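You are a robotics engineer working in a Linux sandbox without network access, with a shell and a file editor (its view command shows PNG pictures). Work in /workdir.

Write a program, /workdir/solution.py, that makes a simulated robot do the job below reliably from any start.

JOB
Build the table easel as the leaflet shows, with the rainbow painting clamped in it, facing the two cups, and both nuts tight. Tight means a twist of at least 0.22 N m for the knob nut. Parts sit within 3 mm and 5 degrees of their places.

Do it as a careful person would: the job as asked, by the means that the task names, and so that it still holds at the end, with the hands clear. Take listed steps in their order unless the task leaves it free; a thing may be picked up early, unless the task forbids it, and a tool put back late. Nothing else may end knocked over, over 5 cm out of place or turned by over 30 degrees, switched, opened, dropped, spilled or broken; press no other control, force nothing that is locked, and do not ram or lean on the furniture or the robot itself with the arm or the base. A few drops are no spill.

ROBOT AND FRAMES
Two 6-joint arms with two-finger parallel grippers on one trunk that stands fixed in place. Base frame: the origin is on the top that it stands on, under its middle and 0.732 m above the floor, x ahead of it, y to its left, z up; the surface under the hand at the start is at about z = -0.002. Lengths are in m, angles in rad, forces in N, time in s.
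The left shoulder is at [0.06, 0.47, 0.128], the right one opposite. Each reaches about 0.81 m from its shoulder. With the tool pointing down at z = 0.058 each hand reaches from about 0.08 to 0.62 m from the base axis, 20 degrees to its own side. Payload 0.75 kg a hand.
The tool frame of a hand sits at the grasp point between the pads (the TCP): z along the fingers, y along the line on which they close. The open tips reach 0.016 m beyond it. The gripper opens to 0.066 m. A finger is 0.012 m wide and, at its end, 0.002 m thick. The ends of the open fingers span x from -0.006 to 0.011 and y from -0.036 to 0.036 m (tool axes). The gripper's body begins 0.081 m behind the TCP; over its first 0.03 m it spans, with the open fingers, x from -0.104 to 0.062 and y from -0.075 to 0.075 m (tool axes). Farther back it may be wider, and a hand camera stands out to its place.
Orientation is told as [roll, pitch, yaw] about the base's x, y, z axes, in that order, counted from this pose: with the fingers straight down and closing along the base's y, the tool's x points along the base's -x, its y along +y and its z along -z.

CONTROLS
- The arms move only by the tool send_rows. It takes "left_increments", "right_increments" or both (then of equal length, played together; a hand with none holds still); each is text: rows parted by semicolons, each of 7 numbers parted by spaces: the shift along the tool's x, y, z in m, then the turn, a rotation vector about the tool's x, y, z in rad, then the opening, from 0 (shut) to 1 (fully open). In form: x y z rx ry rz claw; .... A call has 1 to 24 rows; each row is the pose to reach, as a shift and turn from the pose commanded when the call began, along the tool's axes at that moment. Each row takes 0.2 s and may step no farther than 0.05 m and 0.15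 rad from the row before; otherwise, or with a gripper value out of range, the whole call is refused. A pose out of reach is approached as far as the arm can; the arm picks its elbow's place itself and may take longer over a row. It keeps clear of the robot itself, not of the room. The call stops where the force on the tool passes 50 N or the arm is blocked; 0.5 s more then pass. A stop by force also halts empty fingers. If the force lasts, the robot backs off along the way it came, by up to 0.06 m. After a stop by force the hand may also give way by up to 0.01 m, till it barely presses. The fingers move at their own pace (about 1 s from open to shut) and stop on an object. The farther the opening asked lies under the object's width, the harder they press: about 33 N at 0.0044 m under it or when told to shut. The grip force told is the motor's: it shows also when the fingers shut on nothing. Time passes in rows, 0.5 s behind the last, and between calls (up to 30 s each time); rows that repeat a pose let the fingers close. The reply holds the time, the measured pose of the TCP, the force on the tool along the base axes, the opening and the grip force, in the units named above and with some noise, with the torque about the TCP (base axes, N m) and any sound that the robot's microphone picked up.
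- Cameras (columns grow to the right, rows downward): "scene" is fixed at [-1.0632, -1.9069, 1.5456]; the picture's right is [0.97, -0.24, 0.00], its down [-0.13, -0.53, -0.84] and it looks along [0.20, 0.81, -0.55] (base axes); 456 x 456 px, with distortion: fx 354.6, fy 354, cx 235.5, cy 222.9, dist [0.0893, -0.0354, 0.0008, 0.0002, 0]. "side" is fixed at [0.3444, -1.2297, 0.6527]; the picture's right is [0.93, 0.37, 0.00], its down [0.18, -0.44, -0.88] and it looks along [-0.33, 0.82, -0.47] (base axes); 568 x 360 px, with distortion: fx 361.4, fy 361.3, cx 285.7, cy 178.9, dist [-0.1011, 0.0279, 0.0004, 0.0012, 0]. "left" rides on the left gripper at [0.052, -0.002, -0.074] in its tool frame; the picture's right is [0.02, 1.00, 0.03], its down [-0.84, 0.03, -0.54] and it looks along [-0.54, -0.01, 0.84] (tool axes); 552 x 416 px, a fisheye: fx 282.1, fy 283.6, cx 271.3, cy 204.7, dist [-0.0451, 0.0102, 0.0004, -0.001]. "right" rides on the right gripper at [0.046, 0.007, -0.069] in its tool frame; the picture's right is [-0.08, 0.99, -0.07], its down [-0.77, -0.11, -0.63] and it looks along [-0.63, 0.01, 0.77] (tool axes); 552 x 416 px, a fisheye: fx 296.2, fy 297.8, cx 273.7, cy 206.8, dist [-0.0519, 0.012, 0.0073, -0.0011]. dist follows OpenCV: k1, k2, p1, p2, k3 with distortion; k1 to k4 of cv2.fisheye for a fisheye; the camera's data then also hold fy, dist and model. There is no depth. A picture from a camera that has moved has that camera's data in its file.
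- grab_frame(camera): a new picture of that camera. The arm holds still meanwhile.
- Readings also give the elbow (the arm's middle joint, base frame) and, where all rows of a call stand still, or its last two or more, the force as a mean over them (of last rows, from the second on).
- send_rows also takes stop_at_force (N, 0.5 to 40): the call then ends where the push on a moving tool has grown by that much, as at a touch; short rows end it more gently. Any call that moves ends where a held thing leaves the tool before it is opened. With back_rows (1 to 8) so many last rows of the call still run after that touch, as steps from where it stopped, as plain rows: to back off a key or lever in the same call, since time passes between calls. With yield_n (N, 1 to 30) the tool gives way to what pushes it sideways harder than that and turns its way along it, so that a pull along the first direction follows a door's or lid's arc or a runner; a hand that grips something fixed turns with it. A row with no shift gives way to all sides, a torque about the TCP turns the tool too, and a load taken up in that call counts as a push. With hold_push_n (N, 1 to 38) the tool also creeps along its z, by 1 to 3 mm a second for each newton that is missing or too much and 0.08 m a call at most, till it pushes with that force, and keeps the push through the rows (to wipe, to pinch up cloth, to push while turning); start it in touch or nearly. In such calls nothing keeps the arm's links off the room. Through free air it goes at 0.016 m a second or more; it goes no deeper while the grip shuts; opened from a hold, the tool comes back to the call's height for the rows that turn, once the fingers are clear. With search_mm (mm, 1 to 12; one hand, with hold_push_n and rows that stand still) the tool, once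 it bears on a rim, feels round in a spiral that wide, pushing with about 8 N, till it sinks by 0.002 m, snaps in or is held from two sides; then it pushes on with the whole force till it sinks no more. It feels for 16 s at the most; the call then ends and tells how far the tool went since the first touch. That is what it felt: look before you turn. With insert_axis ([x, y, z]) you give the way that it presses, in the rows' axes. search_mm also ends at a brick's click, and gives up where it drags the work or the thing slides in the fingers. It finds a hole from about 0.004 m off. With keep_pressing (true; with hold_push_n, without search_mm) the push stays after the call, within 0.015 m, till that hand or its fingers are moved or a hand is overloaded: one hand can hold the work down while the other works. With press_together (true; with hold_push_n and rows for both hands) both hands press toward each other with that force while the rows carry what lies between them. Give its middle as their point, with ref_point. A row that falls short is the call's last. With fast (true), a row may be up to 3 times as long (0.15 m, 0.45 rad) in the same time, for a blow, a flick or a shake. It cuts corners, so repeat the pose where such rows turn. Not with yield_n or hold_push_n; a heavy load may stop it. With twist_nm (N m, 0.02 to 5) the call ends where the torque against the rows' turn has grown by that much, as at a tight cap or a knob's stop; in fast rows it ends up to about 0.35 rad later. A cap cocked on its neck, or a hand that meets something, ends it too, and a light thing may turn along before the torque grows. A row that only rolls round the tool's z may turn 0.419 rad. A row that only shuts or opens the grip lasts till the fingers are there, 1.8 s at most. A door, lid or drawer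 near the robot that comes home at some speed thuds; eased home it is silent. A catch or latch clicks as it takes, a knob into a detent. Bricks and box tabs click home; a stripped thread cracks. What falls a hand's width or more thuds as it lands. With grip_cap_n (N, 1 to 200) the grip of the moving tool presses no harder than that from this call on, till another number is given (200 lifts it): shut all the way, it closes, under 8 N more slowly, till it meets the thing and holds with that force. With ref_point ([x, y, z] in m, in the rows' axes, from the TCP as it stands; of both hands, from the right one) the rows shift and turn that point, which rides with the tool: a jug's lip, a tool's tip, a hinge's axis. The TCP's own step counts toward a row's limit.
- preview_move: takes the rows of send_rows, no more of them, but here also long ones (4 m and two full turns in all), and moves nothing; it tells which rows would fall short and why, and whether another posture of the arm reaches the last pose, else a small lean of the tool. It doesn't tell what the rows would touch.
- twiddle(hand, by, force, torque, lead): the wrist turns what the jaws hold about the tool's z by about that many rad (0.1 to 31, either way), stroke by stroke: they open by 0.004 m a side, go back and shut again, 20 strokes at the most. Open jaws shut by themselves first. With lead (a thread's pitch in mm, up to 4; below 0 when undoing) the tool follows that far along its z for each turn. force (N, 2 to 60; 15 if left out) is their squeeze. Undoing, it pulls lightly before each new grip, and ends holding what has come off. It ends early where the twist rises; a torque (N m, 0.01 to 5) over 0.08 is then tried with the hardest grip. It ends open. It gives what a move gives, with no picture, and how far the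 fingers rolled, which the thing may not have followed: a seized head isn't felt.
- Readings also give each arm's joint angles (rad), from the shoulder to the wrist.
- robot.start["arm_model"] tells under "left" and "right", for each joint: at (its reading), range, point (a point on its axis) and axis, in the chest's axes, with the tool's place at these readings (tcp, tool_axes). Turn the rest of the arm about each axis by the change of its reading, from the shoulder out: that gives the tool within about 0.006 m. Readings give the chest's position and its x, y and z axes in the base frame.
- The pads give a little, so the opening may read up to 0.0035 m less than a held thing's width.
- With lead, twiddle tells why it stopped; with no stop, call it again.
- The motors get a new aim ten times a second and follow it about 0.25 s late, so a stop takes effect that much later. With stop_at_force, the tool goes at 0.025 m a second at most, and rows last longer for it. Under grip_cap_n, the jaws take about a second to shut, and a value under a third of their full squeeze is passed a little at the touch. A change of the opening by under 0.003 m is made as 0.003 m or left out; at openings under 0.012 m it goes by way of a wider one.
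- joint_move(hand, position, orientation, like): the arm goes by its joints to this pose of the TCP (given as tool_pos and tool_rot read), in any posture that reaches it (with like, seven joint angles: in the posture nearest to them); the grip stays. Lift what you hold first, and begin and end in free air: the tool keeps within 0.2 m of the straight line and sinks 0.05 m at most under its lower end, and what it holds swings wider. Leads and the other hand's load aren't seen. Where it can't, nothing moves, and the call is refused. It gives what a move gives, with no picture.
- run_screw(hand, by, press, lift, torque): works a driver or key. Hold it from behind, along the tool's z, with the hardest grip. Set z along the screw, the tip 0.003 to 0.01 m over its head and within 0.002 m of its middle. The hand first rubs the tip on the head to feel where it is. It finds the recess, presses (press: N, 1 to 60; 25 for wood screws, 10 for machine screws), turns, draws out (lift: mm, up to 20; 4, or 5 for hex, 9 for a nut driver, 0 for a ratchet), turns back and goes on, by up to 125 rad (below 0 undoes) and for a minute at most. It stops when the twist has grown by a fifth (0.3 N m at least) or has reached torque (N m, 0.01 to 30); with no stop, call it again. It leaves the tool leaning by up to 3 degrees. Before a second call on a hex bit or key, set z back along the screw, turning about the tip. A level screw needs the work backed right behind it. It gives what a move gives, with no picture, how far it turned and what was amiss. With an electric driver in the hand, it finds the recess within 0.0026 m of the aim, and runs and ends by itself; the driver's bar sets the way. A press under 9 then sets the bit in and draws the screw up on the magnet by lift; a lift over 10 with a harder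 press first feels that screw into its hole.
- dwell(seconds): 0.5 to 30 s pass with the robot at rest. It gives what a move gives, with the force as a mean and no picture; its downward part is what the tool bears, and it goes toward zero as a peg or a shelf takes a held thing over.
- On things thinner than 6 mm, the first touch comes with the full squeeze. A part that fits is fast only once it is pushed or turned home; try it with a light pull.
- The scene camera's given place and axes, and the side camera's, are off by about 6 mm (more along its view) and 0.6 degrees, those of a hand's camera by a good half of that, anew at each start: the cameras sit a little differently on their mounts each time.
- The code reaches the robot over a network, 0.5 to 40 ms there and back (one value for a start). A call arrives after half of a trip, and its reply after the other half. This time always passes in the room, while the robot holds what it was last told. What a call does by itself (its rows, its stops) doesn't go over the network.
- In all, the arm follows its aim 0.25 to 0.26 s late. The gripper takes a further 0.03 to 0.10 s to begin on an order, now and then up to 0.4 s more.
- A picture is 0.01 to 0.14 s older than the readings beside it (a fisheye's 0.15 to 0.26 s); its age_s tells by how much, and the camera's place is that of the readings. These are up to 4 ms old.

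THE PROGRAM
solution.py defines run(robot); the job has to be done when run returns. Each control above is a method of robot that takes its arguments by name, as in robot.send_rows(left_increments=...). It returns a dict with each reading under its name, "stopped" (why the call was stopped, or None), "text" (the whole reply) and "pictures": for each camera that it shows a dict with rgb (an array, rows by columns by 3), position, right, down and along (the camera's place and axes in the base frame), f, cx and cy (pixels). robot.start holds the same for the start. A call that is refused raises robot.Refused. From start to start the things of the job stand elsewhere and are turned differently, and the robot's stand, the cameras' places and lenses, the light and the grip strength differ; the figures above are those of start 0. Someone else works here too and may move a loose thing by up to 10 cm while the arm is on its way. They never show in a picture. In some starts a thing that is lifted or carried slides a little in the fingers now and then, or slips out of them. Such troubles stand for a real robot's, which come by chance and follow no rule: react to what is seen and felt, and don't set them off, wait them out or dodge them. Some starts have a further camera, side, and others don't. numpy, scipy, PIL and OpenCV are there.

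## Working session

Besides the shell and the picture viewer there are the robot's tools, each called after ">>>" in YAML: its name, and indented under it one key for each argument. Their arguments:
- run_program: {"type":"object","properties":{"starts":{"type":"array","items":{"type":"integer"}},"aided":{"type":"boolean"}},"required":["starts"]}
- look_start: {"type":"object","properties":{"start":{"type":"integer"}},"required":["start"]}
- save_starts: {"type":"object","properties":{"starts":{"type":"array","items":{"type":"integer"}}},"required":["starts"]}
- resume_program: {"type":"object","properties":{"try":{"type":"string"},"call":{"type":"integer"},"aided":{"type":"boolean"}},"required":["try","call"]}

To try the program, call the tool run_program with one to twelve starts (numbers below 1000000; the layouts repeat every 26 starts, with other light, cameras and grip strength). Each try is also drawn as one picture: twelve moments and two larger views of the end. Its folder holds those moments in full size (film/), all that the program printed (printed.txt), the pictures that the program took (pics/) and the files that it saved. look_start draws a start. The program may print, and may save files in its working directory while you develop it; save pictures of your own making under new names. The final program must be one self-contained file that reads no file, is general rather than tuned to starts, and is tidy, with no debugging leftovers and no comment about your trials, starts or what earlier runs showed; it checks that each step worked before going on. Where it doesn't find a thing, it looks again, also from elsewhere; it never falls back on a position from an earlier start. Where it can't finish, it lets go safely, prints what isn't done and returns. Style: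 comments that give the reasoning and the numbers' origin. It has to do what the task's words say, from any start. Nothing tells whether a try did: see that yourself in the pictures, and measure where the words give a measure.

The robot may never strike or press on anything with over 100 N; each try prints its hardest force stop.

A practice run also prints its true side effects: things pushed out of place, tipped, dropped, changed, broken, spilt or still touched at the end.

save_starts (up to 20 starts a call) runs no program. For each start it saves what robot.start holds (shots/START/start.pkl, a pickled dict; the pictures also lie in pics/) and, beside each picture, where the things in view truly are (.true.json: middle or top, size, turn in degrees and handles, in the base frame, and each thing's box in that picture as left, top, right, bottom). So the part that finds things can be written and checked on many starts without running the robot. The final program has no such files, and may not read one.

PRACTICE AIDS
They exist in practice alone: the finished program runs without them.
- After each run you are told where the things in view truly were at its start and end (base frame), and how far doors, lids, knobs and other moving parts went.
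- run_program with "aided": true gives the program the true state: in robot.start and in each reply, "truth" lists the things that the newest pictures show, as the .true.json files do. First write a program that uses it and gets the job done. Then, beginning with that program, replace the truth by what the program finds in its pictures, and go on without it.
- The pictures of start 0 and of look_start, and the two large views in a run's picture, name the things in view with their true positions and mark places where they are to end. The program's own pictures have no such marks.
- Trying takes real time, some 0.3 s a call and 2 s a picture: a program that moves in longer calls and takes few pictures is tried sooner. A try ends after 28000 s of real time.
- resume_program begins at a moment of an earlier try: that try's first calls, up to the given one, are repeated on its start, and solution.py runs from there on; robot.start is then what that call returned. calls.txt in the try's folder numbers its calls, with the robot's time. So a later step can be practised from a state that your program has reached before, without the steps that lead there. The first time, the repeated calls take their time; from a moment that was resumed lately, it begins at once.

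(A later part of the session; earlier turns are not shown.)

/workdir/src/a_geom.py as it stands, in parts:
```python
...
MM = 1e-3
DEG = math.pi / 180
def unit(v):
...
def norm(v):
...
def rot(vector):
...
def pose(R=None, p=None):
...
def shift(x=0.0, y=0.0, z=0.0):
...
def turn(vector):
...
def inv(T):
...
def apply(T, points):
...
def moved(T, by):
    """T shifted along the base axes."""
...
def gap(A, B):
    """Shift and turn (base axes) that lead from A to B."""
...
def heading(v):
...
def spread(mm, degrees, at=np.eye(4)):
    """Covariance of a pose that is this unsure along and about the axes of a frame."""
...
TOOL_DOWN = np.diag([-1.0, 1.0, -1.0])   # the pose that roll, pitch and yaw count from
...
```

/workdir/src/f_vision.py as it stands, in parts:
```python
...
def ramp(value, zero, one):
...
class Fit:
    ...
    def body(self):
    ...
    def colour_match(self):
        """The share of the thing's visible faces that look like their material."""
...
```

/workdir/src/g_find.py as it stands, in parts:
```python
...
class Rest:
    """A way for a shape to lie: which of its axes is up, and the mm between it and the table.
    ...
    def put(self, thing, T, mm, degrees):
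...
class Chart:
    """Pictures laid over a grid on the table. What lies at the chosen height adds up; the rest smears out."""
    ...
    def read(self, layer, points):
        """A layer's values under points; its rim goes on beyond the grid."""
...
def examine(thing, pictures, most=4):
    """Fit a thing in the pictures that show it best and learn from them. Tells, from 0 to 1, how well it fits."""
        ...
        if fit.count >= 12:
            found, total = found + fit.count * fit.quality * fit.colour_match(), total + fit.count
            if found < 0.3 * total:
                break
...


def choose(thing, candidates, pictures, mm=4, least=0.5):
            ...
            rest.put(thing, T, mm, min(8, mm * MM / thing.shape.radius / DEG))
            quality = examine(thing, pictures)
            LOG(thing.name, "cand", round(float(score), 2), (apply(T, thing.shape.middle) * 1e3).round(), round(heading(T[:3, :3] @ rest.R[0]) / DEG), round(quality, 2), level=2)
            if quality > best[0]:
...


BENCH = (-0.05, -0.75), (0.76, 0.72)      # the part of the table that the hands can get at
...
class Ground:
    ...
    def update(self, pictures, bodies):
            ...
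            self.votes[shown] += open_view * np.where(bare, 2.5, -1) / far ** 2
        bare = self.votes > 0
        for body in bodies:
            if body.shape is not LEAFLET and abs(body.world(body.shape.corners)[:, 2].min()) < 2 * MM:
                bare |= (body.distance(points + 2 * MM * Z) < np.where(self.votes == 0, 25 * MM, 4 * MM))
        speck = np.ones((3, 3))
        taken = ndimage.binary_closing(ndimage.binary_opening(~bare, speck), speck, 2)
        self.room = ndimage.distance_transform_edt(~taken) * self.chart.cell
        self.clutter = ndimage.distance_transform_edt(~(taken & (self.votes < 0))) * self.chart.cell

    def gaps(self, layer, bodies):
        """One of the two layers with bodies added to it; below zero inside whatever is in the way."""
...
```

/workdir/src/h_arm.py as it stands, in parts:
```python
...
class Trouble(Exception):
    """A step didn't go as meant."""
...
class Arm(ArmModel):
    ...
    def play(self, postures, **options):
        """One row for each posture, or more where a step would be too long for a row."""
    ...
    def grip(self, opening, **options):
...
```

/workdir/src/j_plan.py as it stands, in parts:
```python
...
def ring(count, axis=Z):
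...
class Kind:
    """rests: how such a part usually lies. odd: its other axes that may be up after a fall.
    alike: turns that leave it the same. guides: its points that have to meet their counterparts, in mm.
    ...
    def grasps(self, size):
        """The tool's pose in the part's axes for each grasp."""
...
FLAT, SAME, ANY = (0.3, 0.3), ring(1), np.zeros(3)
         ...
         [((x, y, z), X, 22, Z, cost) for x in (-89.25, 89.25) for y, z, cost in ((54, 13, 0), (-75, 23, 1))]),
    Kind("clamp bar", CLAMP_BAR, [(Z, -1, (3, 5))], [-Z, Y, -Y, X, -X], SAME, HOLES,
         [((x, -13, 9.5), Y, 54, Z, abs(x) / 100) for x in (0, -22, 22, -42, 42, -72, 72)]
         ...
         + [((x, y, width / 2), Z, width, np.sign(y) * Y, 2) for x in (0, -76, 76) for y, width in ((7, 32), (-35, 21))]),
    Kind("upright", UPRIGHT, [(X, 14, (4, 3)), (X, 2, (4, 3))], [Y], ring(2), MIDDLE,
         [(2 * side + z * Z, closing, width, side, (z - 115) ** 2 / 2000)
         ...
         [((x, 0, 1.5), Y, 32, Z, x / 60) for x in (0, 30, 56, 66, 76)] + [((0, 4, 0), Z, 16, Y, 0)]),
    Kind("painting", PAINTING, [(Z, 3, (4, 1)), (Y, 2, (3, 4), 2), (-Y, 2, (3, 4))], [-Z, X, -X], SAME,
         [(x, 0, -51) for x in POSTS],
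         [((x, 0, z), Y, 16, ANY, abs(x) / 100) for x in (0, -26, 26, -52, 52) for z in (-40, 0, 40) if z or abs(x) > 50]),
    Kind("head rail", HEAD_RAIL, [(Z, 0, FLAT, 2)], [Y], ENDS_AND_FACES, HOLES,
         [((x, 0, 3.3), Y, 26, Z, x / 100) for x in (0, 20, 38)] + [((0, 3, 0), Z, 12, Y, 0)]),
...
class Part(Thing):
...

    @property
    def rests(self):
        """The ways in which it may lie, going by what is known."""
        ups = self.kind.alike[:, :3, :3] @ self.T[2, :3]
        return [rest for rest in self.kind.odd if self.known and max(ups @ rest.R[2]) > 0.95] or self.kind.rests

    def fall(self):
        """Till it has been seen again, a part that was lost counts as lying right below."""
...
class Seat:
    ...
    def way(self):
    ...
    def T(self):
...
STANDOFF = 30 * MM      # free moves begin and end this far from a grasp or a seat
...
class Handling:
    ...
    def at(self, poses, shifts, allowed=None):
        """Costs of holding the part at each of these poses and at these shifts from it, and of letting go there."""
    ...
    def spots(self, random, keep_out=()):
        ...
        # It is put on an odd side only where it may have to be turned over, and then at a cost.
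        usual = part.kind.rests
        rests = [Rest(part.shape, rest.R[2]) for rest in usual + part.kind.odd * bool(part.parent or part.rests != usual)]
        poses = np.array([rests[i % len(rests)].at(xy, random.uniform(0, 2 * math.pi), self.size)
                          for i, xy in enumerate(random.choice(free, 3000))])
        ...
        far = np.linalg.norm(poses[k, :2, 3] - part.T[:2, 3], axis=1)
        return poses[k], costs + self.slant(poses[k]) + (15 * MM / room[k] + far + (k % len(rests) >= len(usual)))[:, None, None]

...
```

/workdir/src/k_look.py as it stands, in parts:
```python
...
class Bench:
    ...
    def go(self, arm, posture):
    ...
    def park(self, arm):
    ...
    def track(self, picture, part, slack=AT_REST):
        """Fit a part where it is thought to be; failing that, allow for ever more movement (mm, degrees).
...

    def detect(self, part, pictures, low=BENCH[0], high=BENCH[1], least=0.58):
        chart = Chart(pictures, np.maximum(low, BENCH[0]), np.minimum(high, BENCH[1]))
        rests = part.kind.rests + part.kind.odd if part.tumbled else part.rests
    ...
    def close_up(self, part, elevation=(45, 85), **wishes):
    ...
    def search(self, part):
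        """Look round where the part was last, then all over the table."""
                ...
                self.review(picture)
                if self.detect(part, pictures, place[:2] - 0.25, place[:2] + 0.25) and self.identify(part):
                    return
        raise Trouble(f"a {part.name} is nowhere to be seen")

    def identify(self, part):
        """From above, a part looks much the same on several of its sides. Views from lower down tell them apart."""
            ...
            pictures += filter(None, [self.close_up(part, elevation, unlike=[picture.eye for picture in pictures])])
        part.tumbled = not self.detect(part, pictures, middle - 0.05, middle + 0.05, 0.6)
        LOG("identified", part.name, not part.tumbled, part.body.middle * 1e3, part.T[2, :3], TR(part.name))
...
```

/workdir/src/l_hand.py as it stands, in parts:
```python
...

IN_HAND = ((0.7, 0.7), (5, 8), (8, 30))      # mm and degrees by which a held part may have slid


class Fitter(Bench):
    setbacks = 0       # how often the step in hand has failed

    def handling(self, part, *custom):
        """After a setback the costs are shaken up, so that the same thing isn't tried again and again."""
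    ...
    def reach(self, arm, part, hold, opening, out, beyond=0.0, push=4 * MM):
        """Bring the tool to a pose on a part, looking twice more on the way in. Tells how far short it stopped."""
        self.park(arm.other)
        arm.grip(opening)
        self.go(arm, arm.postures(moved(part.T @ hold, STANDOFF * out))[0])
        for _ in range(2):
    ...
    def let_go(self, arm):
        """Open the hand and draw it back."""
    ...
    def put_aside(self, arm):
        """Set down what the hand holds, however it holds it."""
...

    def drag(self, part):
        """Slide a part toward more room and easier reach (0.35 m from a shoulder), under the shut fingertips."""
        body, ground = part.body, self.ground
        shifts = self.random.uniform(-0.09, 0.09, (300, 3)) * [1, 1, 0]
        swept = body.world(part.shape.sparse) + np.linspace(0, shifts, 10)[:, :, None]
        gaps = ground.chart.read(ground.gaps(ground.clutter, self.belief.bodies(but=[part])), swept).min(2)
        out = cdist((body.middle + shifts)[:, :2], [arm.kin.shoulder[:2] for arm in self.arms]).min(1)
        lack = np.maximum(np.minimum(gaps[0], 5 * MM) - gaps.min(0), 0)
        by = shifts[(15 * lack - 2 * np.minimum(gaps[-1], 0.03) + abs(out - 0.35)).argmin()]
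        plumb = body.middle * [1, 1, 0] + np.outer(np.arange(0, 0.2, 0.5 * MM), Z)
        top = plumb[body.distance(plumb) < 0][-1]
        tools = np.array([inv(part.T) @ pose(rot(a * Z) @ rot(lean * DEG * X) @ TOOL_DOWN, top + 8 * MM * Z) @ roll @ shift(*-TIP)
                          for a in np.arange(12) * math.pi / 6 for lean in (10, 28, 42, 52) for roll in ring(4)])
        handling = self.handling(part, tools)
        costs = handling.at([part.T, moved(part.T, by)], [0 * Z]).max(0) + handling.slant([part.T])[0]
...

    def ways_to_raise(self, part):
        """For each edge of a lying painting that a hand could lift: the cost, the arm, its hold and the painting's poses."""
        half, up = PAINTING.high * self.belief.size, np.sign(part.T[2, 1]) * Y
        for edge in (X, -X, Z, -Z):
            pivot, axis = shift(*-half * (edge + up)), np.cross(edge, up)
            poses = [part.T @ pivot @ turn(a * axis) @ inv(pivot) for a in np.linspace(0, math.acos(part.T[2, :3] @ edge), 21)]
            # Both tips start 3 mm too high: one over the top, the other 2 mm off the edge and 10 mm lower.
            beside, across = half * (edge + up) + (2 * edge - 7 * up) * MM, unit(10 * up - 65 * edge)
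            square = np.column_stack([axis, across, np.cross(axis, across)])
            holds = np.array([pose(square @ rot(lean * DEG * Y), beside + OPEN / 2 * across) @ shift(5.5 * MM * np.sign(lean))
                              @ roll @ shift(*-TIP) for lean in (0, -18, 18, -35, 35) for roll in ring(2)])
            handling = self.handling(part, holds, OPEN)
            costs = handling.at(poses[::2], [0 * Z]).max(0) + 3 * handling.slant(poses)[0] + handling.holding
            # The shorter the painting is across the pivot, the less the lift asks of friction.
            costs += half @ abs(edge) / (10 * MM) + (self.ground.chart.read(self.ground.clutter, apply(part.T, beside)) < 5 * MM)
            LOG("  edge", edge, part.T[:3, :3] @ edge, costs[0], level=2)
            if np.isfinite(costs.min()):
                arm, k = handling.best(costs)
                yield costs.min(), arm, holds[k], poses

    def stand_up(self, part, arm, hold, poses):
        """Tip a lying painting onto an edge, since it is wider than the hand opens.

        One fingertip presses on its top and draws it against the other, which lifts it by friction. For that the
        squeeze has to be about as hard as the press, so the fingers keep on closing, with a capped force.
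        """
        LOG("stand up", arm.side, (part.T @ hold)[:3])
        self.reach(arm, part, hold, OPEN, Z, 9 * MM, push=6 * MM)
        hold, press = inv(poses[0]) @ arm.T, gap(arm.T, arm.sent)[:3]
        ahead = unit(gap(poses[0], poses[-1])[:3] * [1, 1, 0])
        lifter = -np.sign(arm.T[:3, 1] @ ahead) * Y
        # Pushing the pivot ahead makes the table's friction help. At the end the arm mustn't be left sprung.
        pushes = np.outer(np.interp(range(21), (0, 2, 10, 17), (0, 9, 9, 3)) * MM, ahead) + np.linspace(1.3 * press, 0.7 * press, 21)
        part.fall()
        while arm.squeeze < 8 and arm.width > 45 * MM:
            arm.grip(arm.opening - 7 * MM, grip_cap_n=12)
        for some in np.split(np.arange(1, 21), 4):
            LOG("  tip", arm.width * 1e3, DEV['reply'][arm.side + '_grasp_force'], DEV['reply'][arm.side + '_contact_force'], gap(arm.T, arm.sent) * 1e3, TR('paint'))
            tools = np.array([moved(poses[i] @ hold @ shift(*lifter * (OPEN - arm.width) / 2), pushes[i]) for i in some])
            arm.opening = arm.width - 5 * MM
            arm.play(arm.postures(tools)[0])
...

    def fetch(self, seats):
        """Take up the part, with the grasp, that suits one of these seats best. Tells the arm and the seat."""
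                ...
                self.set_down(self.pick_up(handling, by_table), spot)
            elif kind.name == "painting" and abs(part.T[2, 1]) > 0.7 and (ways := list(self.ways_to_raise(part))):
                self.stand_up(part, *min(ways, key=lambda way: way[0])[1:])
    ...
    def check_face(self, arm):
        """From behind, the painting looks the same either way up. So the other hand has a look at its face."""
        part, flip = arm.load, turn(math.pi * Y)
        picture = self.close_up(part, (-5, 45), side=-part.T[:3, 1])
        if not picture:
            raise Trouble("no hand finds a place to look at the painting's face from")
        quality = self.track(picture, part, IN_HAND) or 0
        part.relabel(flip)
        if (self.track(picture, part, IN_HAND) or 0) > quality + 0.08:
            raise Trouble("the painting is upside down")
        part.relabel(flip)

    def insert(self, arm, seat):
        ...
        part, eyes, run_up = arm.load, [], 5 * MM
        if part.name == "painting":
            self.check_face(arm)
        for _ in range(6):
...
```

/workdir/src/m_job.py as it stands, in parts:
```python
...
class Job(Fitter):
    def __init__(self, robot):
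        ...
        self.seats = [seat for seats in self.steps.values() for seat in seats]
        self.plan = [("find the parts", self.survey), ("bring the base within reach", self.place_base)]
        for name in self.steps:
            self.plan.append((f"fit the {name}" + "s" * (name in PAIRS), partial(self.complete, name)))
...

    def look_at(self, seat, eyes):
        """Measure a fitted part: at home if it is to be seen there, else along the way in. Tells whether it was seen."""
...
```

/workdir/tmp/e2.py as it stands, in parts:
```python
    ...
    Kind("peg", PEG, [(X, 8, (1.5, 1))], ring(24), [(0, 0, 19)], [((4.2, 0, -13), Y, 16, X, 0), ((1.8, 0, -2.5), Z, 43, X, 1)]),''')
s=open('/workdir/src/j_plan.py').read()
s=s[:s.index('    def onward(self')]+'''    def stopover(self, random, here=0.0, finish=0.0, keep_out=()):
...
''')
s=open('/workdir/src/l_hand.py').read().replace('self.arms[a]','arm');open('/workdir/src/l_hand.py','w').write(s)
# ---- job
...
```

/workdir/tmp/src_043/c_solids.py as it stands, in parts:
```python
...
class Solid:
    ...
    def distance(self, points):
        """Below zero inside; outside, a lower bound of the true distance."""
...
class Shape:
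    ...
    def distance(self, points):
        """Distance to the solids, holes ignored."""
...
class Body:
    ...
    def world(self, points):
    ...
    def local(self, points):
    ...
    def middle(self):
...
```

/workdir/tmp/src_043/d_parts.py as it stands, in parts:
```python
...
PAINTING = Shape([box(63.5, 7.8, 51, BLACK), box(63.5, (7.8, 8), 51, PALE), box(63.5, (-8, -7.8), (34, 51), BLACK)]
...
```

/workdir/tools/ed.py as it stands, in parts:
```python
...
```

```bash
cd /workdir && cp -r src tmp/src_045 && cat > tmp/e.py <<'EOF'
from ed import sub
import re
s=open('/workdir/src/l_hand.py').read()
a,b=s.index('    def ways_to_raise'),s.index('    def fetch')
s=s[:a]+'''    def ways_to_raise(self, part):
        """The ways to tip a lying painting onto an edge: the cost, its poses, and each hand's arm, first pose and face."""
        half, up, askew = PAINTING.high * self.belief.size, np.sign(part.T[2, 1]) * Y, np.arange(-3, 4) * 14 * DEG
        for edge in (X, -X, Z, -Z):
            pivot, angle = shift(*-half * (edge + up)), math.atan2(part.T[2, :3] @ up, part.T[2, :3] @ edge)
            poses = [part.T @ pivot @ turn(a * np.cross(edge, up)) @ inv(pivot) for a in np.linspace(0, angle, 21)]
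            roles = []
            for point, face, back in ((half * (up - edge) + 15 * MM * edge, up, -edge), (half * edge, edge, edge)):
                path = np.array([apply(part.T, point + STANDOFF * face)] + [apply(T, point + 4 * MM * face) for T in poses])
                tools = touches(path[1], heading(part.T[:3, :3] @ back) + askew, (35, 40, 44, 48), 2)
                tools = np.array([shift(*by) @ tools for by in path - path[1]])
                first, last = self.handling(part, inv(part.T) @ tools[1]), self.handling(part, inv(poses[-1]) @ tools[-1])
                costs = first.at([moved(part.T, by) for by in path - path[1]], [0 * Z]).max(0) + first.holding + last.holding
                costs += np.repeat(askew ** 2, 8) + (self.ground.chart.read(self.ground.clutter, path[:2]) < 5 * MM).mean()
                roles.append([(costs[a, k], arm, first.grasps[k], face, *arm.balls(arm.postures(tools[:, k])[0], 0))
                              for a, arm in enumerate(self.arms) for k in np.argsort(costs[a])[:12] if np.isfinite(costs[a, k])])
            for one, two in itertools.product(*roles):
                if one[1] is not two[1] and min((cdist(a, b) - one[5][:, None] - two[5]).min() for a, b in zip(one[4], two[4])) > 8 * MM:
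                    yield one[0] + two[0], poses, one[1:4], two[1:4]

    def stand_up(self, part, poses, *hands):
        """Tip a lying painting onto an edge with the shut tips of both hands, since it is wider than a hand opens.

        One presses on its top near that edge and so makes a hinge; it eases off as the painting rises.
        The other pushes against the opposite edge, and lifts it by friction.
        """
        paths = []
        for (arm, hold, face), push, at_end in zip(hands, (8 * MM, 5 * MM), (0, 0.8)):
            LOG("stand up", arm.side, face, (part.T @ hold)[:3, 2:].T.ravel())
            self.reach(arm, part, hold, 0.0, part.T[:3, :3] @ face, 10 * MM, push)
            tip, sent = apply(arm.T, TIP), apply(arm.sent, TIP)
            aims = apply(inv(part.T), tip + np.outer(np.linspace(1, at_end, len(poses)), sent - tip))
            paths.append(np.array([moved(arm.sent, apply(part.T @ inv(poses[0]) @ T, aim) - sent) for T, aim in zip(poses, aims)]))
        part.fall()
        for some in np.split(np.arange(1, len(poses)), 10):
            for (arm, _, _), path in zip(hands, paths):
                arm.play(arm.postures(path[some])[0])
            LOG("  tip", *[gap(arm.T, arm.sent)[:3] * 1e3 for arm, _, _ in hands], TR('paint'))
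        part.put(poses[-1], spread(6, 5))
        for arm, _, _ in hands:
            self.let_go(arm)

'''+s[b:]
open('/workdir/src/l_hand.py','w').write(s)
sub('l_','''

class Fitter(Bench):''','''

def touches(point, headings, leans, rolls):
    """Poses of the tool with the shut tips at a point, and the hand leaning by so many degrees toward each heading."""
    return np.array([pose(rot((a + math.pi / 2) * Z) @ rot(lean * DEG * X) @ TOOL_DOWN, point) @ roll @ shift(*-TIP)
                     for a in headings for lean in leans for roll in ring(rolls)])


class Fitter(Bench):''')
sub('l_','''        tools = np.array([inv(part.T) @ pose(rot(a * Z) @ rot(lean * DEG * X) @ TOOL_DOWN, top + 8 * MM * Z) @ roll @ shift(*-TIP)
                          for a in np.arange(12) * math.pi / 6 for lean in (10, 28, 42, 52) for roll in ring(4)])
''','''        tools = inv(part.T) @ touches(top + 8 * MM * Z, np.arange(12) * math.pi / 6, (10, 28, 42, 52), 4)
''')
sub('l_','''        self.park(arm.other)
        arm.grip(opening)
        self.go(''','''        if arm.other.release is None:
            self.park(arm.other)
        arm.grip(opening)
        self.go(''')
sub('l_','''[arm.kin.shoulder[:2] for arm in self.arms]).min(1)
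''','''[arm.kin.shoulder[:2] for arm in self.arms])
        out = out.max(1) if part.needs_both_hands else out.min(1)
''')
sub('l_','elif kind.name == "painting" and abs(part.T[2, 1]) > 0.7 and (ways','elif part.needs_both_hands and (ways')
sub('j_','''    def fall(self):''','''    @property
    def needs_both_hands(self):
        return self.name == "painting" and abs(self.T[2, 1]) > 0.7

    def fall(self):''')
sub('l_','''        """From behind, the painting looks the same either way up. So the other hand has a look at its face."""
        part, flip = arm.load, turn(math.pi * Y)
        picture = self.close_up(part, (-5, 45), side=-part.T[:3, 1])
        if not picture:
            raise Trouble("no hand finds a place to look at the painting's face from")
        quality = self.track(picture, part, IN_HAND) or 0
        part.relabel(flip)
        if (self.track(picture, part, IN_HAND) or 0) > quality + 0.08:
            raise Trouble("the painting is upside down")
''','''        """Some parts show only from the front which way up they are. So the other hand has a look from there."""
        part = arm.load
        flip = shift(z=2 * FLIPS[part.name] * self.belief.size) @ turn(math.pi * Y)
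        picture = self.close_up(part, (-5, 20), side=-part.T[:3, 1]) or self.close_up(part, (20, 50), side=-part.T[:3, 1])
        if not picture:
            raise Trouble(f"no hand finds a place to look at the {part.name}'s front from")
        quality = self.track(picture, part, IN_HAND) or 0
        part.relabel(flip)
        flipped = self.track(picture, part, IN_HAND) or 0
        LOG("face", part.name, round(quality, 2), round(flipped, 2), unit(part.body.local(picture.eye)))
        if flipped > quality + 0.05:
            raise Trouble(f"the {part.name} is upside down")
''')
sub('l_','if part.name == "painting":\n            self.check_face','if part.name in FLIPS:\n            self.check_face')
sub('l_','''held part may have slid
''','''held part may have slid
FLIPS = {"painting": 0, "clamp bar": 6 * MM}      # turned over about this height, they have nearly the same outline
''')
sub('j_','[(Z, -1, (3, 5))], [-Z, Y,','[(unit((0, -10, 49)), 0, (1, 2)), (Z, -1, (3, 5))], [-Z, Y,')
s=open('/workdir/src/j_plan.py').read()
a,b=s.index('    Kind("painting"'),s.index('    Kind("head rail"');p=s[a:b];s=s[:a]+s[b:]
p=p.replace('''(Y, 2, (3, 4), 2), (-Y, 2, (3, 4))], [-Z, X, -X], SAME,
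         [''','''(Y, 2, (3, 4), 2), (unit(3 * Y + Z), 1, (3, 5)), (-Y, 2, (3, 4))],
         [-Z, X, -X], SAME, [''')
s=s.replace('    Kind("upright"',p+'    Kind("upright"');open('/workdir/src/j_plan.py','w').write(s)
sub('j_','''        usual = part.kind.rests
        rests = [Rest(part.shape, rest.R[2]) for rest in usual + part.kind.odd * bool(part.parent or part.rests != usual)]
''','''        rests = part.kind.rests[:1] + part.kind.odd * bool(part.parent or part.rests != part.kind.rests)
        rests = [Rest(part.shape, rest.R[2]) for rest in rests]
''')
sub('j_','(k % len(rests) >= len(usual))','(k % len(rests) > 0)')
sub('j_','"""rests: how such a part usually lies.','"""rests: how such a part usually lies, on the bare table or on something.\n   ')
sub('g_','''            quality = examine(thing, pictures)
''','''            # Far to the side lie the things of other benches, so there a find has to be more convincing.
            quality = examine(thing, pictures) - 0.2 * ramp(abs(points[:, 1].mean()), 0.56, 0.68)
''')
sub('g_','''            found, total = found + fit.count * fit.quality * fit.colour_match(), total + fit.count
''','''            found += fit.count * (fit.quality * fit.colour_match() - 0.01 * norm(fit.x))
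            total += fit.count
''')
sub('k_','''    def detect(self, part, pictures, low=BENCH[0], high=BENCH[1], least=0.58):
        chart = Chart(pictures,''','''    def detect(self, part, pictures, low=BENCH[0], high=BENCH[1], least=0.56, charted=None):
        chart = Chart(pictures[:charted],''')
sub('k_','middle - 0.05, middle + 0.05, 0.6)','middle - 0.05, middle + 0.05, 0.58, charted=1)')
sub('m_','''("bring the base within reach", self.place_base)]
''','''("bring the base within reach", self.place_base),
                     ("stand the painting up", self.raise_painting)]
''')
sub('m_','''    def look_at(self''','''    def raise_painting(self):
        """If the painting has toppled, both hands have to get at it, and later the uprights would be in their way."""
        painting = next(part for part in self.parts if part.name == "painting")
        if painting.tumbled or not painting.known:
            self.search(painting)
        if painting.needs_both_hands:
            self.put_aside(self.fetch(self.steps["painting"])[0])

    def look_at(self''')
EOF
tools/py tmp/e.py && cat > tmp/t.py <<'EOF'
from off import *
import time
LOG=lambda *a,**k:0
for r in ['045_start112','045_start124','044_start10','044_start20','044_start36']:
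    c=[int(l[2:6]) for l in open(rundir(r)+'/log.txt') if 'MARK upright' in l][0]
    job=ck(r,c);job.setbacks=0;part=[p for p in job.parts if p.name=='painting'][0]
    job.reach=job.let_go=lambda *a,**k:0
    for a in job.arms: a.straight=lambda *a:0
    for i in range(5):
        t=time.time();w=list(job.ways_to_raise(part));print(r,part.known,part.T[:3,3].round(3),round(heading(part.T[:3,0])/DEG),len(w),round(time.time()-t,1))
        if w:
            b=min(w,key=lambda w:w[0]);print('   ',round(b[0],2),[(h[0].side,(part.T@h[1])[:3,2],h[2]) for h in b[2:]]);break
        job.drag(part)
EOF
tools/py tmp/t.py
```

```text
045_start112 True [0.51 0.27 0.01] 101 0 1.3
045_start112 True [0.52 0.25 0.01] 101 0 1.3
045_start112 True [0.52 0.26 0.01] 101 0 1.3
045_start112 True [0.52 0.26 0.01] 101 0 1.2
045_start112 True [0.52 0.26 0.01] 101 0 1.2
045_start124 True [0.46 0.26 0.01] 117 0 1.6
045_start124 True [0.4  0.22 0.01] 117 0 1.8
045_start124 True [0.4  0.23 0.01] 117 0 1.7
045_start124 True [0.4  0.23 0.01] 117 0 1.8
045_start124 True [0.38 0.23 0.01] 117 0 2.0
044_start10 True [0.41 0.21 0.01] 92 72 1.9
    0.6 [('right', array([ 0.15,  0.73, -0.67]), array([0., 1., 0.])), ('left', array([ 0.03, -0.74, -0.67]), array([1., 0., 0.]))]
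044_start20 True [0.46 0.26 0.01] 113 0 1.6
044_start20 True [0.38 0.21 0.01] 113 0 2.1
044_start20 True [0.38 0.12 0.01] 113 2 1.8
    1.01 [('right', array([-0.11,  0.63, -0.77]), array([0., 1., 0.])), ('left', array([ 0.09, -0.57, -0.82]), array([1., 0., 0.]))]
044_start36 False [0. 0. 0.] 0 0 0.3Traceback (most recent call last):
  File "/workdir/tmp/t.py", line 13, in <module>
    job.drag(part)
    ~~~~~~~~^^^^^^
  File "/workdir/src/l_hand.py", line 120, in drag
    arm, k = handling.best(costs + handling.holding)
             ~~~~~~~~~~~~~^^^^^^^^^^^^^^^^^^^^^^^^^^
  File "/workdir/src/j_plan.py", line 308, in best
    raise Trouble(f"no hand has a way to handle the {self.part.name}")
off.Trouble: no hand has a way to handle the painting
```

```bash
cd /workdir && cat > tools/plan.py <<'EOF'
"""plan.py RUN:CALL ... : top view of the believed table"""
from off import *
def top(job,f=4,extra=()):
    g=job.ground;G=g.gaps(g.clutter,job.belief.fixed)
    im=np.where(G[...,None]<=0,np.uint8([120,90,60]),np.uint8(255));im=cv2.resize(im,None,fx=f,fy=f,interpolation=0)
    lo=g.chart.grid[0,0]
    for P,c in [(p.body.world(p.shape.points),(255,0,0) if p.name=='painting' else (0,130,0)) for p in job.parts if p.known]+[(e,(0,0,255)) for e in extra]:
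        for p in (P[:,:2]-lo)/g.chart.cell*f+f/2: cv2.circle(im,(int(p[1]),int(p[0])),0,c,-1)
    return im[:150*f,110*f:275*f].copy()
if __name__=='__main__': sheet([top(ck(a.split(':')[0],int(a.split(':')[1]))) for a in sys.argv[1:]],3,labels=sys.argv[1:])
EOF
for r in 045_start112 045_start124; do grep -m1 "MARK upright" runs/$r/log.txt | cut -c3-6; done | tr '\n' ' ' | (read a b; tools/py tools/plan.py 045_start112:$a 045_start124:$b)
```

```text
(no output)
```

View /workdir/tmp/a.png

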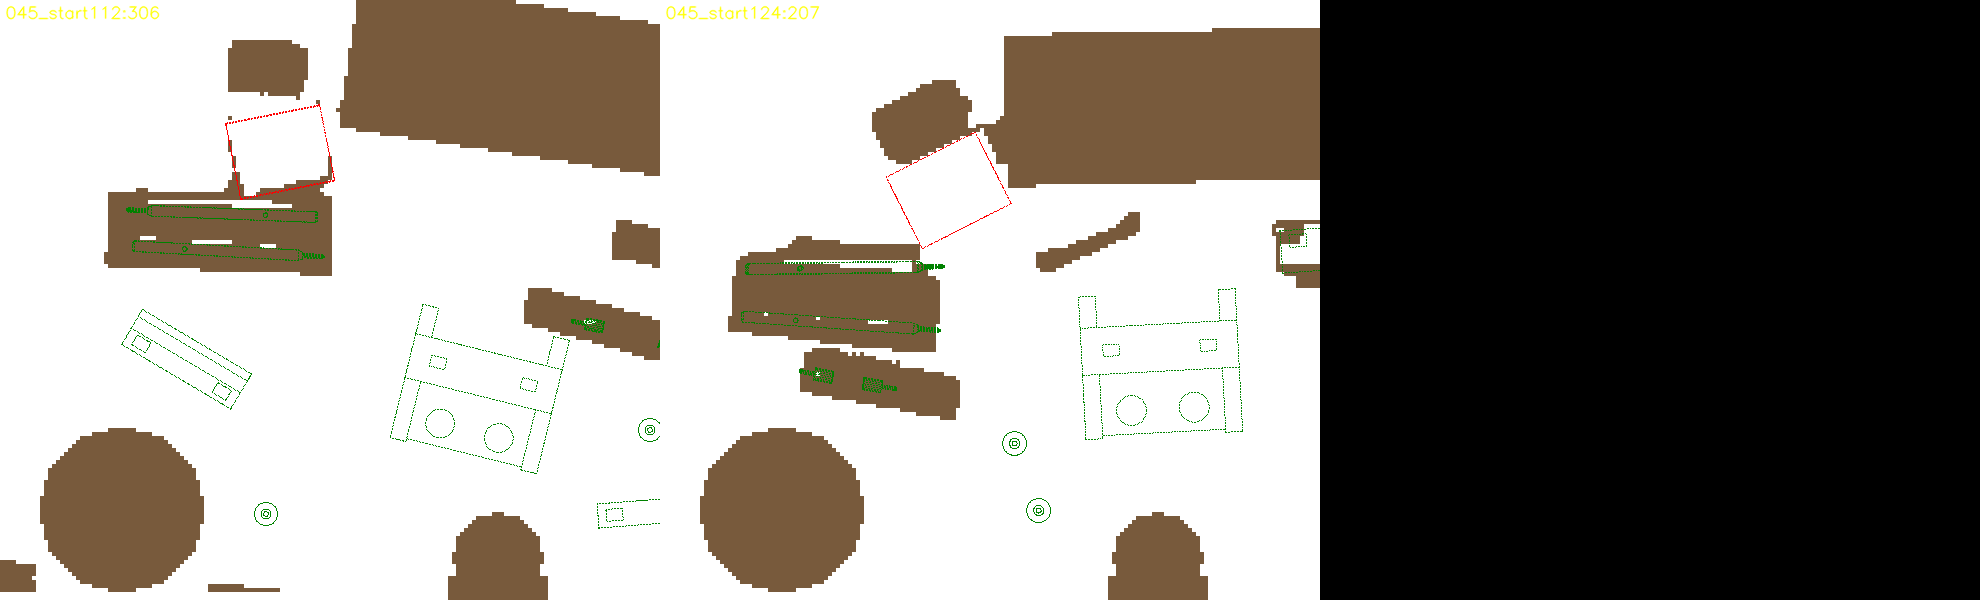

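```bash
cd /workdir && grep -n "needs_both_hands" src/*.py | cut -c1-120; cat > tmp/e.py <<'EOF'
from ed import sub
sub('l_','uniform(-0.09, 0.09, (300, 3))','uniform(-0.13, 0.13, (800, 3))')
sub('l_','np.linspace(0, shifts, 10)','np.linspace(0, shifts, 14)')
sub('l_','''        lack = np.maximum(np.minimum(gaps[0], 5 * MM) - gaps.min(0), 0)
        by = shifts[(15 * lack - 2 * np.minimum(gaps[-1], 0.03) + abs(out - 0.35)).argmin()]
''','''        # Brushing past something does little harm; shoving it by over 15 mm does.
        brush, shove = [np.maximum(np.minimum(gaps[0], least) - gaps.min(0), 0) for least in (5 * MM, -15 * MM)]
        by = shifts[(3 * brush + 15 * shove - 2 * np.minimum(gaps[-1], 0.03) + abs(out - 0.35)).argmin()]
''')
sub('g_','''        bare = self.votes > 0
        for body in bodies:
            if body.shape is not LEAFLET and abs(body.world(body.shape.corners)[:, 2].min()) < 2 * MM:
                bare |= (body.distance(points + 2 * MM * Z) < np.where(self.votes == 0, 25 * MM, 4 * MM))
        speck = np.ones((3, 3))
        taken = ndimage.binary_closing(ndimage.binary_opening(~bare, speck), speck, 2)
''','''        for body in bodies:
            if body.shape is not LEAFLET and abs(body.world(body.shape.corners)[:, 2].min()) < 2 * MM:
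                under = body.distance(points + 2 * MM * Z) < np.where(self.votes == 0, 25 * MM, 4 * MM)
                self.votes[under] = np.maximum(self.votes[under], 1)
        speck = np.ones((3, 3))
        taken = ndimage.binary_closing(ndimage.binary_opening(self.votes <= 0, speck), speck, 2)
''')
sub('k_','''place[:2] + 0.25) and self.identify(part):
                    return
''','''place[:2] + 0.25) and self.identify(part):
                    return self.ground.update(pictures, self.belief.bodies())
''')
sub('m_','''        if painting.tumbled or not painting.known:
            self.search(painting)
''','''        if painting.needs_both_hands or not painting.known:
            self.search(painting)
''')
EOF
tools/py tmp/e.py && cat > tmp/t.py <<'EOF'
from off import *
import off,time
from plan import top
off.LOG=lambda *a,**k:0
ims=[]
for r in ['045_start112','044_start8','045_start124','044_start10','044_start20']:
    c=[int(l[2:6]) for l in open(rundir(r)+'/log.txt') if 'MARK upright' in l][0]
    job=ck(r,c);job.setbacks=0;part=[p for p in job.parts if p.name=='painting'][0]
    job.reach=job.let_go=lambda *a,**k:0;E=[]
    for a in job.arms: a.straight=lambda *a:0
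    for i in range(5):
        t=time.time();w=list(job.ways_to_raise(part));print(r,part.known,(part.T[:3,3]*1e3).round(),round(heading(part.T[:3,0])/DEG),len(w),round(time.time()-t,1))
        if w:
            b=min(w,key=lambda w:w[0]);print('   ',round(b[0],2),[(h[0].side,(part.T@h[1])[:3,2],h[2]) for h in b[2:]]);break
        E.append(part.body.world(part.shape.points));job.drag(part)
    ims.append(top(job,3,E))
sheet(ims,3)
EOF
tools/py tmp/t.py
```

```text
src/j_plan.py:93:    def needs_both_hands(self):
src/l_hand.py:112:        out = out.max(1) if part.needs_both_hands else out.min(1)
src/l_hand.py:191:            elif part.needs_both_hands and (ways := list(self.ways_to_raise(part))):
src/m_job.py:112:        if painting.needs_both_hands:
045_start112 True [507. 272.  11.] 101 0 1.2
045_start112 True [519. 252.  11.] 101 0 1.2
045_start112 True [518. 257.  11.] 101 0 1.2
045_start112 True [522. 262.  11.] 101 0 1.2
045_start112 True [518. 263.  11.] 101 0 1.2
044_start8 True [508. 270.  12.] 100 0 1.2
044_start8 True [526. 254.  12.] 100 0 1.2
044_start8 True [519. 254.  12.] 100 0 1.2
044_start8 True [519. 261.  12.] 100 0 1.2
044_start8 True [516. 258.  12.] 100 0 1.2
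045_start124 True [460. 262.   8.] 117 0 1.6
045_start124 True [334. 176.   8.] 117 30 2.4
    0.59 [('right', array([ 0.57,  0.29, -0.77]), array([0., 1., 0.])), ('left', array([-0.51, -0.26, -0.82]), array([0., 0., 1.]))]
044_start10 True [415. 207.  13.] 92 72 1.9
    0.6 [('right', array([ 0.15,  0.73, -0.67]), array([0., 1., 0.])), ('left', array([ 0.03, -0.74, -0.67]), array([1., 0., 0.]))]
044_start20 True [464. 261.   8.] 113 0 1.5
044_start20 True [336. 188.   8.] 113 18 2.3
    0.75 [('right', array([ 0.51,  0.39, -0.77]), array([0., 1., 0.])), ('left', array([-0.53, -0.23, -0.82]), array([0., 0., 1.]))]
```

View /workdir/tmp/a.png

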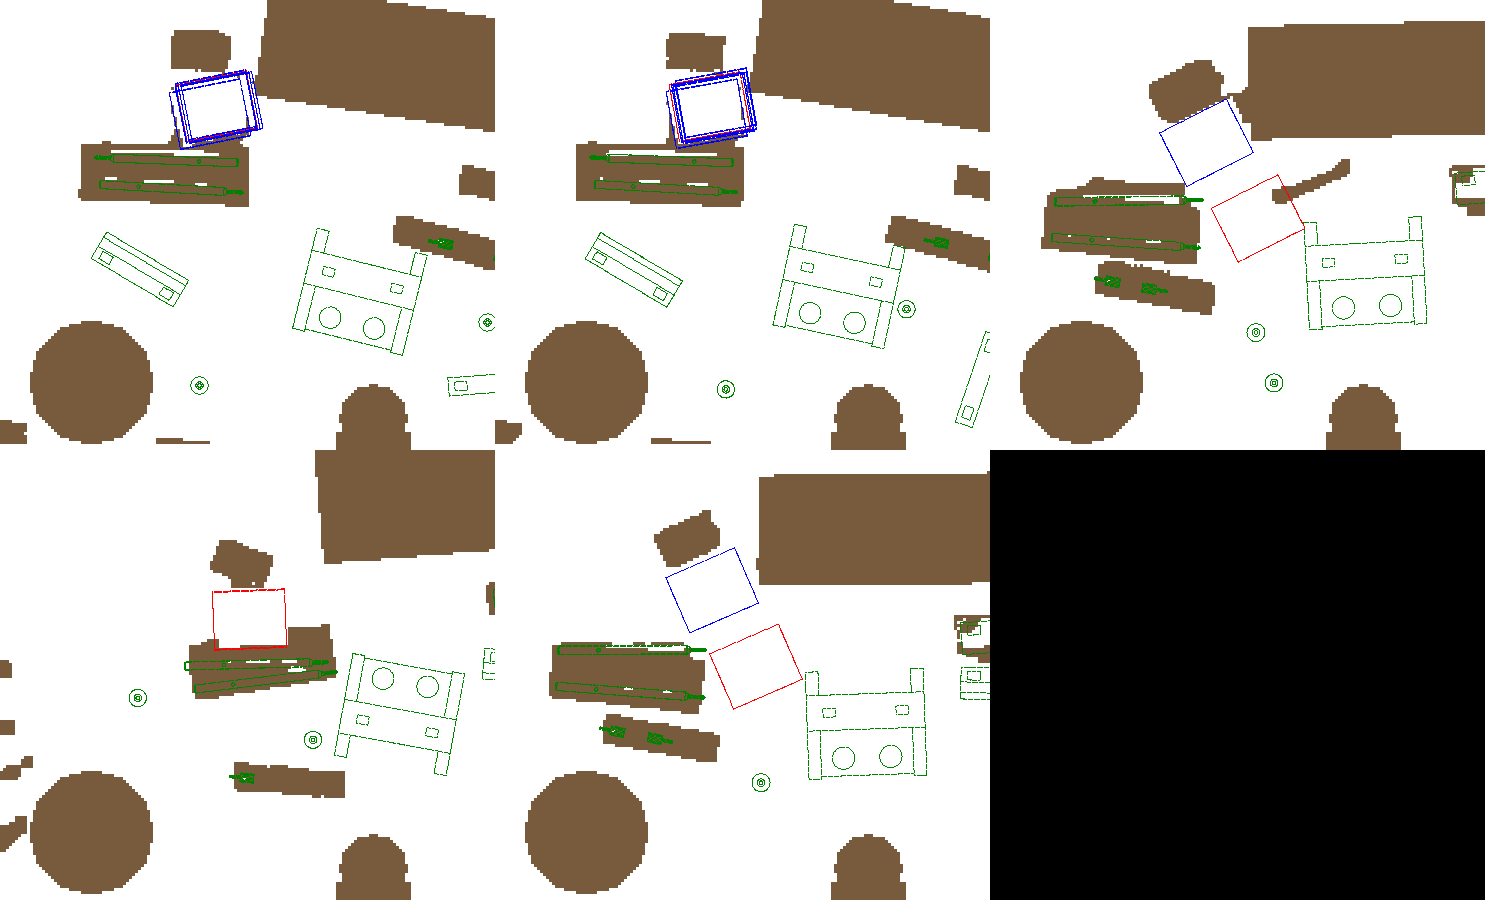

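```bash
cd /workdir && grep -n "import" src/*.py | cut -d: -f3 | tr '\n' ';'; cat > tmp/e.py <<'EOF'
from ed import sub
s=open('/workdir/src/l_hand.py').read()
a,b=s.index('    def drag'),s.index('        plumb =')
s=s[:a]+'''    def way_out(self, part):
        """The slide that gives a part more room and easier reach (0.35 m from a shoulder)."""
        body, ground, slides = part.body, self.ground, Chart([], (-0.14,) * 2, (0.14,) * 2, 5 * MM)
        taken = ground.chart.grid[ground.gaps(ground.clutter, self.belief.bodies(but=[part])) <= 0]
        taken, shifts = taken[(abs(taken - body.middle[:2]) < 0.3).all(1)], slides.grid.reshape(-1, 2)
        sides = ConvexHull(body.world(part.shape.corners)[:, :2]).equations
        gaps = np.array([(sides[:, :2] @ (taken - by).T + sides[:, 2:]).max(0).min(initial=0.03) for by in shifts])
        gaps = slides.read(gaps.reshape(slides.grid.shape[:2]), np.linspace(0, shifts, 30))
        # How far something reaches into the part's track, 1 being its middle. Up to half of that, it is only nudged aside.
        into = gaps / (sides @ np.r_[body.middle[:2], 1]).max()
        nudge, shove = [np.maximum(into.max(0) - np.maximum(into[0], least), 0) for least in (-0.1, 0.5)]
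        out = cdist(body.middle[:2] + shifts, [arm.kin.shoulder[:2] for arm in self.arms])
        out = out.max(1) if part.needs_both_hands else out.min(1)
        return np.r_[shifts[(0.15 * nudge + shove - 2 * gaps[-1] + abs(out - 0.35)).argmin()], 0]

    def drag(self, part):
        """Slide a part that no hand can take where it lies, under the shut fingertips."""
        body, by = part.body, self.way_out(part)
'''+s[b:]
open('/workdir/src/l_hand.py','w').write(s)
EOF
tools/py tmp/e.py && tools/py tmp/t.py
```

```text
import copy;import itertools;import math;from functools import cached_property, lru_cache, partial;import cv2;import numpy as np;from scipy import ndimage;from scipy.spatial import ConvexHull;from scipy.spatial.distance import cdist;from scipy.spatial.transform import Rotation;045_start112 True [507. 272.  11.] 101 0 1.3
045_start112 True [512. 272.  11.] 101 0 1.2
045_start112 True [512. 272.  11.] 101 0 1.2
045_start112 True [512. 272.  11.] 101 0 1.3
045_start112 True [512. 272.  11.] 101 0 1.3
044_start8 True [508. 270.  12.] 100 0 1.2
044_start8 True [513. 270.  12.] 100 0 1.2
044_start8 True [513. 270.  12.] 100 0 1.2
044_start8 True [513. 270.  12.] 100 0 1.2
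044_start8 True [513. 270.  12.] 100 0 1.2
045_start124 True [460. 262.   8.] 117 0 1.6
045_start124 True [320. 197.   8.] 117 64 2.6
    0.58 [('right', array([ 0.49,  0.42, -0.77]), array([0., 1., 0.])), ('left', array([-0.51, -0.26, -0.82]), array([0., 0., 1.]))]
044_start10 True [415. 207.  13.] 92 72 2.0
    0.6 [('right', array([ 0.15,  0.73, -0.67]), array([0., 1., 0.])), ('left', array([ 0.03, -0.74, -0.67]), array([1., 0., 0.]))]
044_start20 True [464. 261.   8.] 113 0 1.6
044_start20 True [369. 191.   8.] 113 5 2.0
    1.19 [('right', array([ 0.51,  0.39, -0.77]), array([0., 1., 0.])), ('left', array([-0.46, -0.35, -0.82]), array([0., 0., 1.]))]
```

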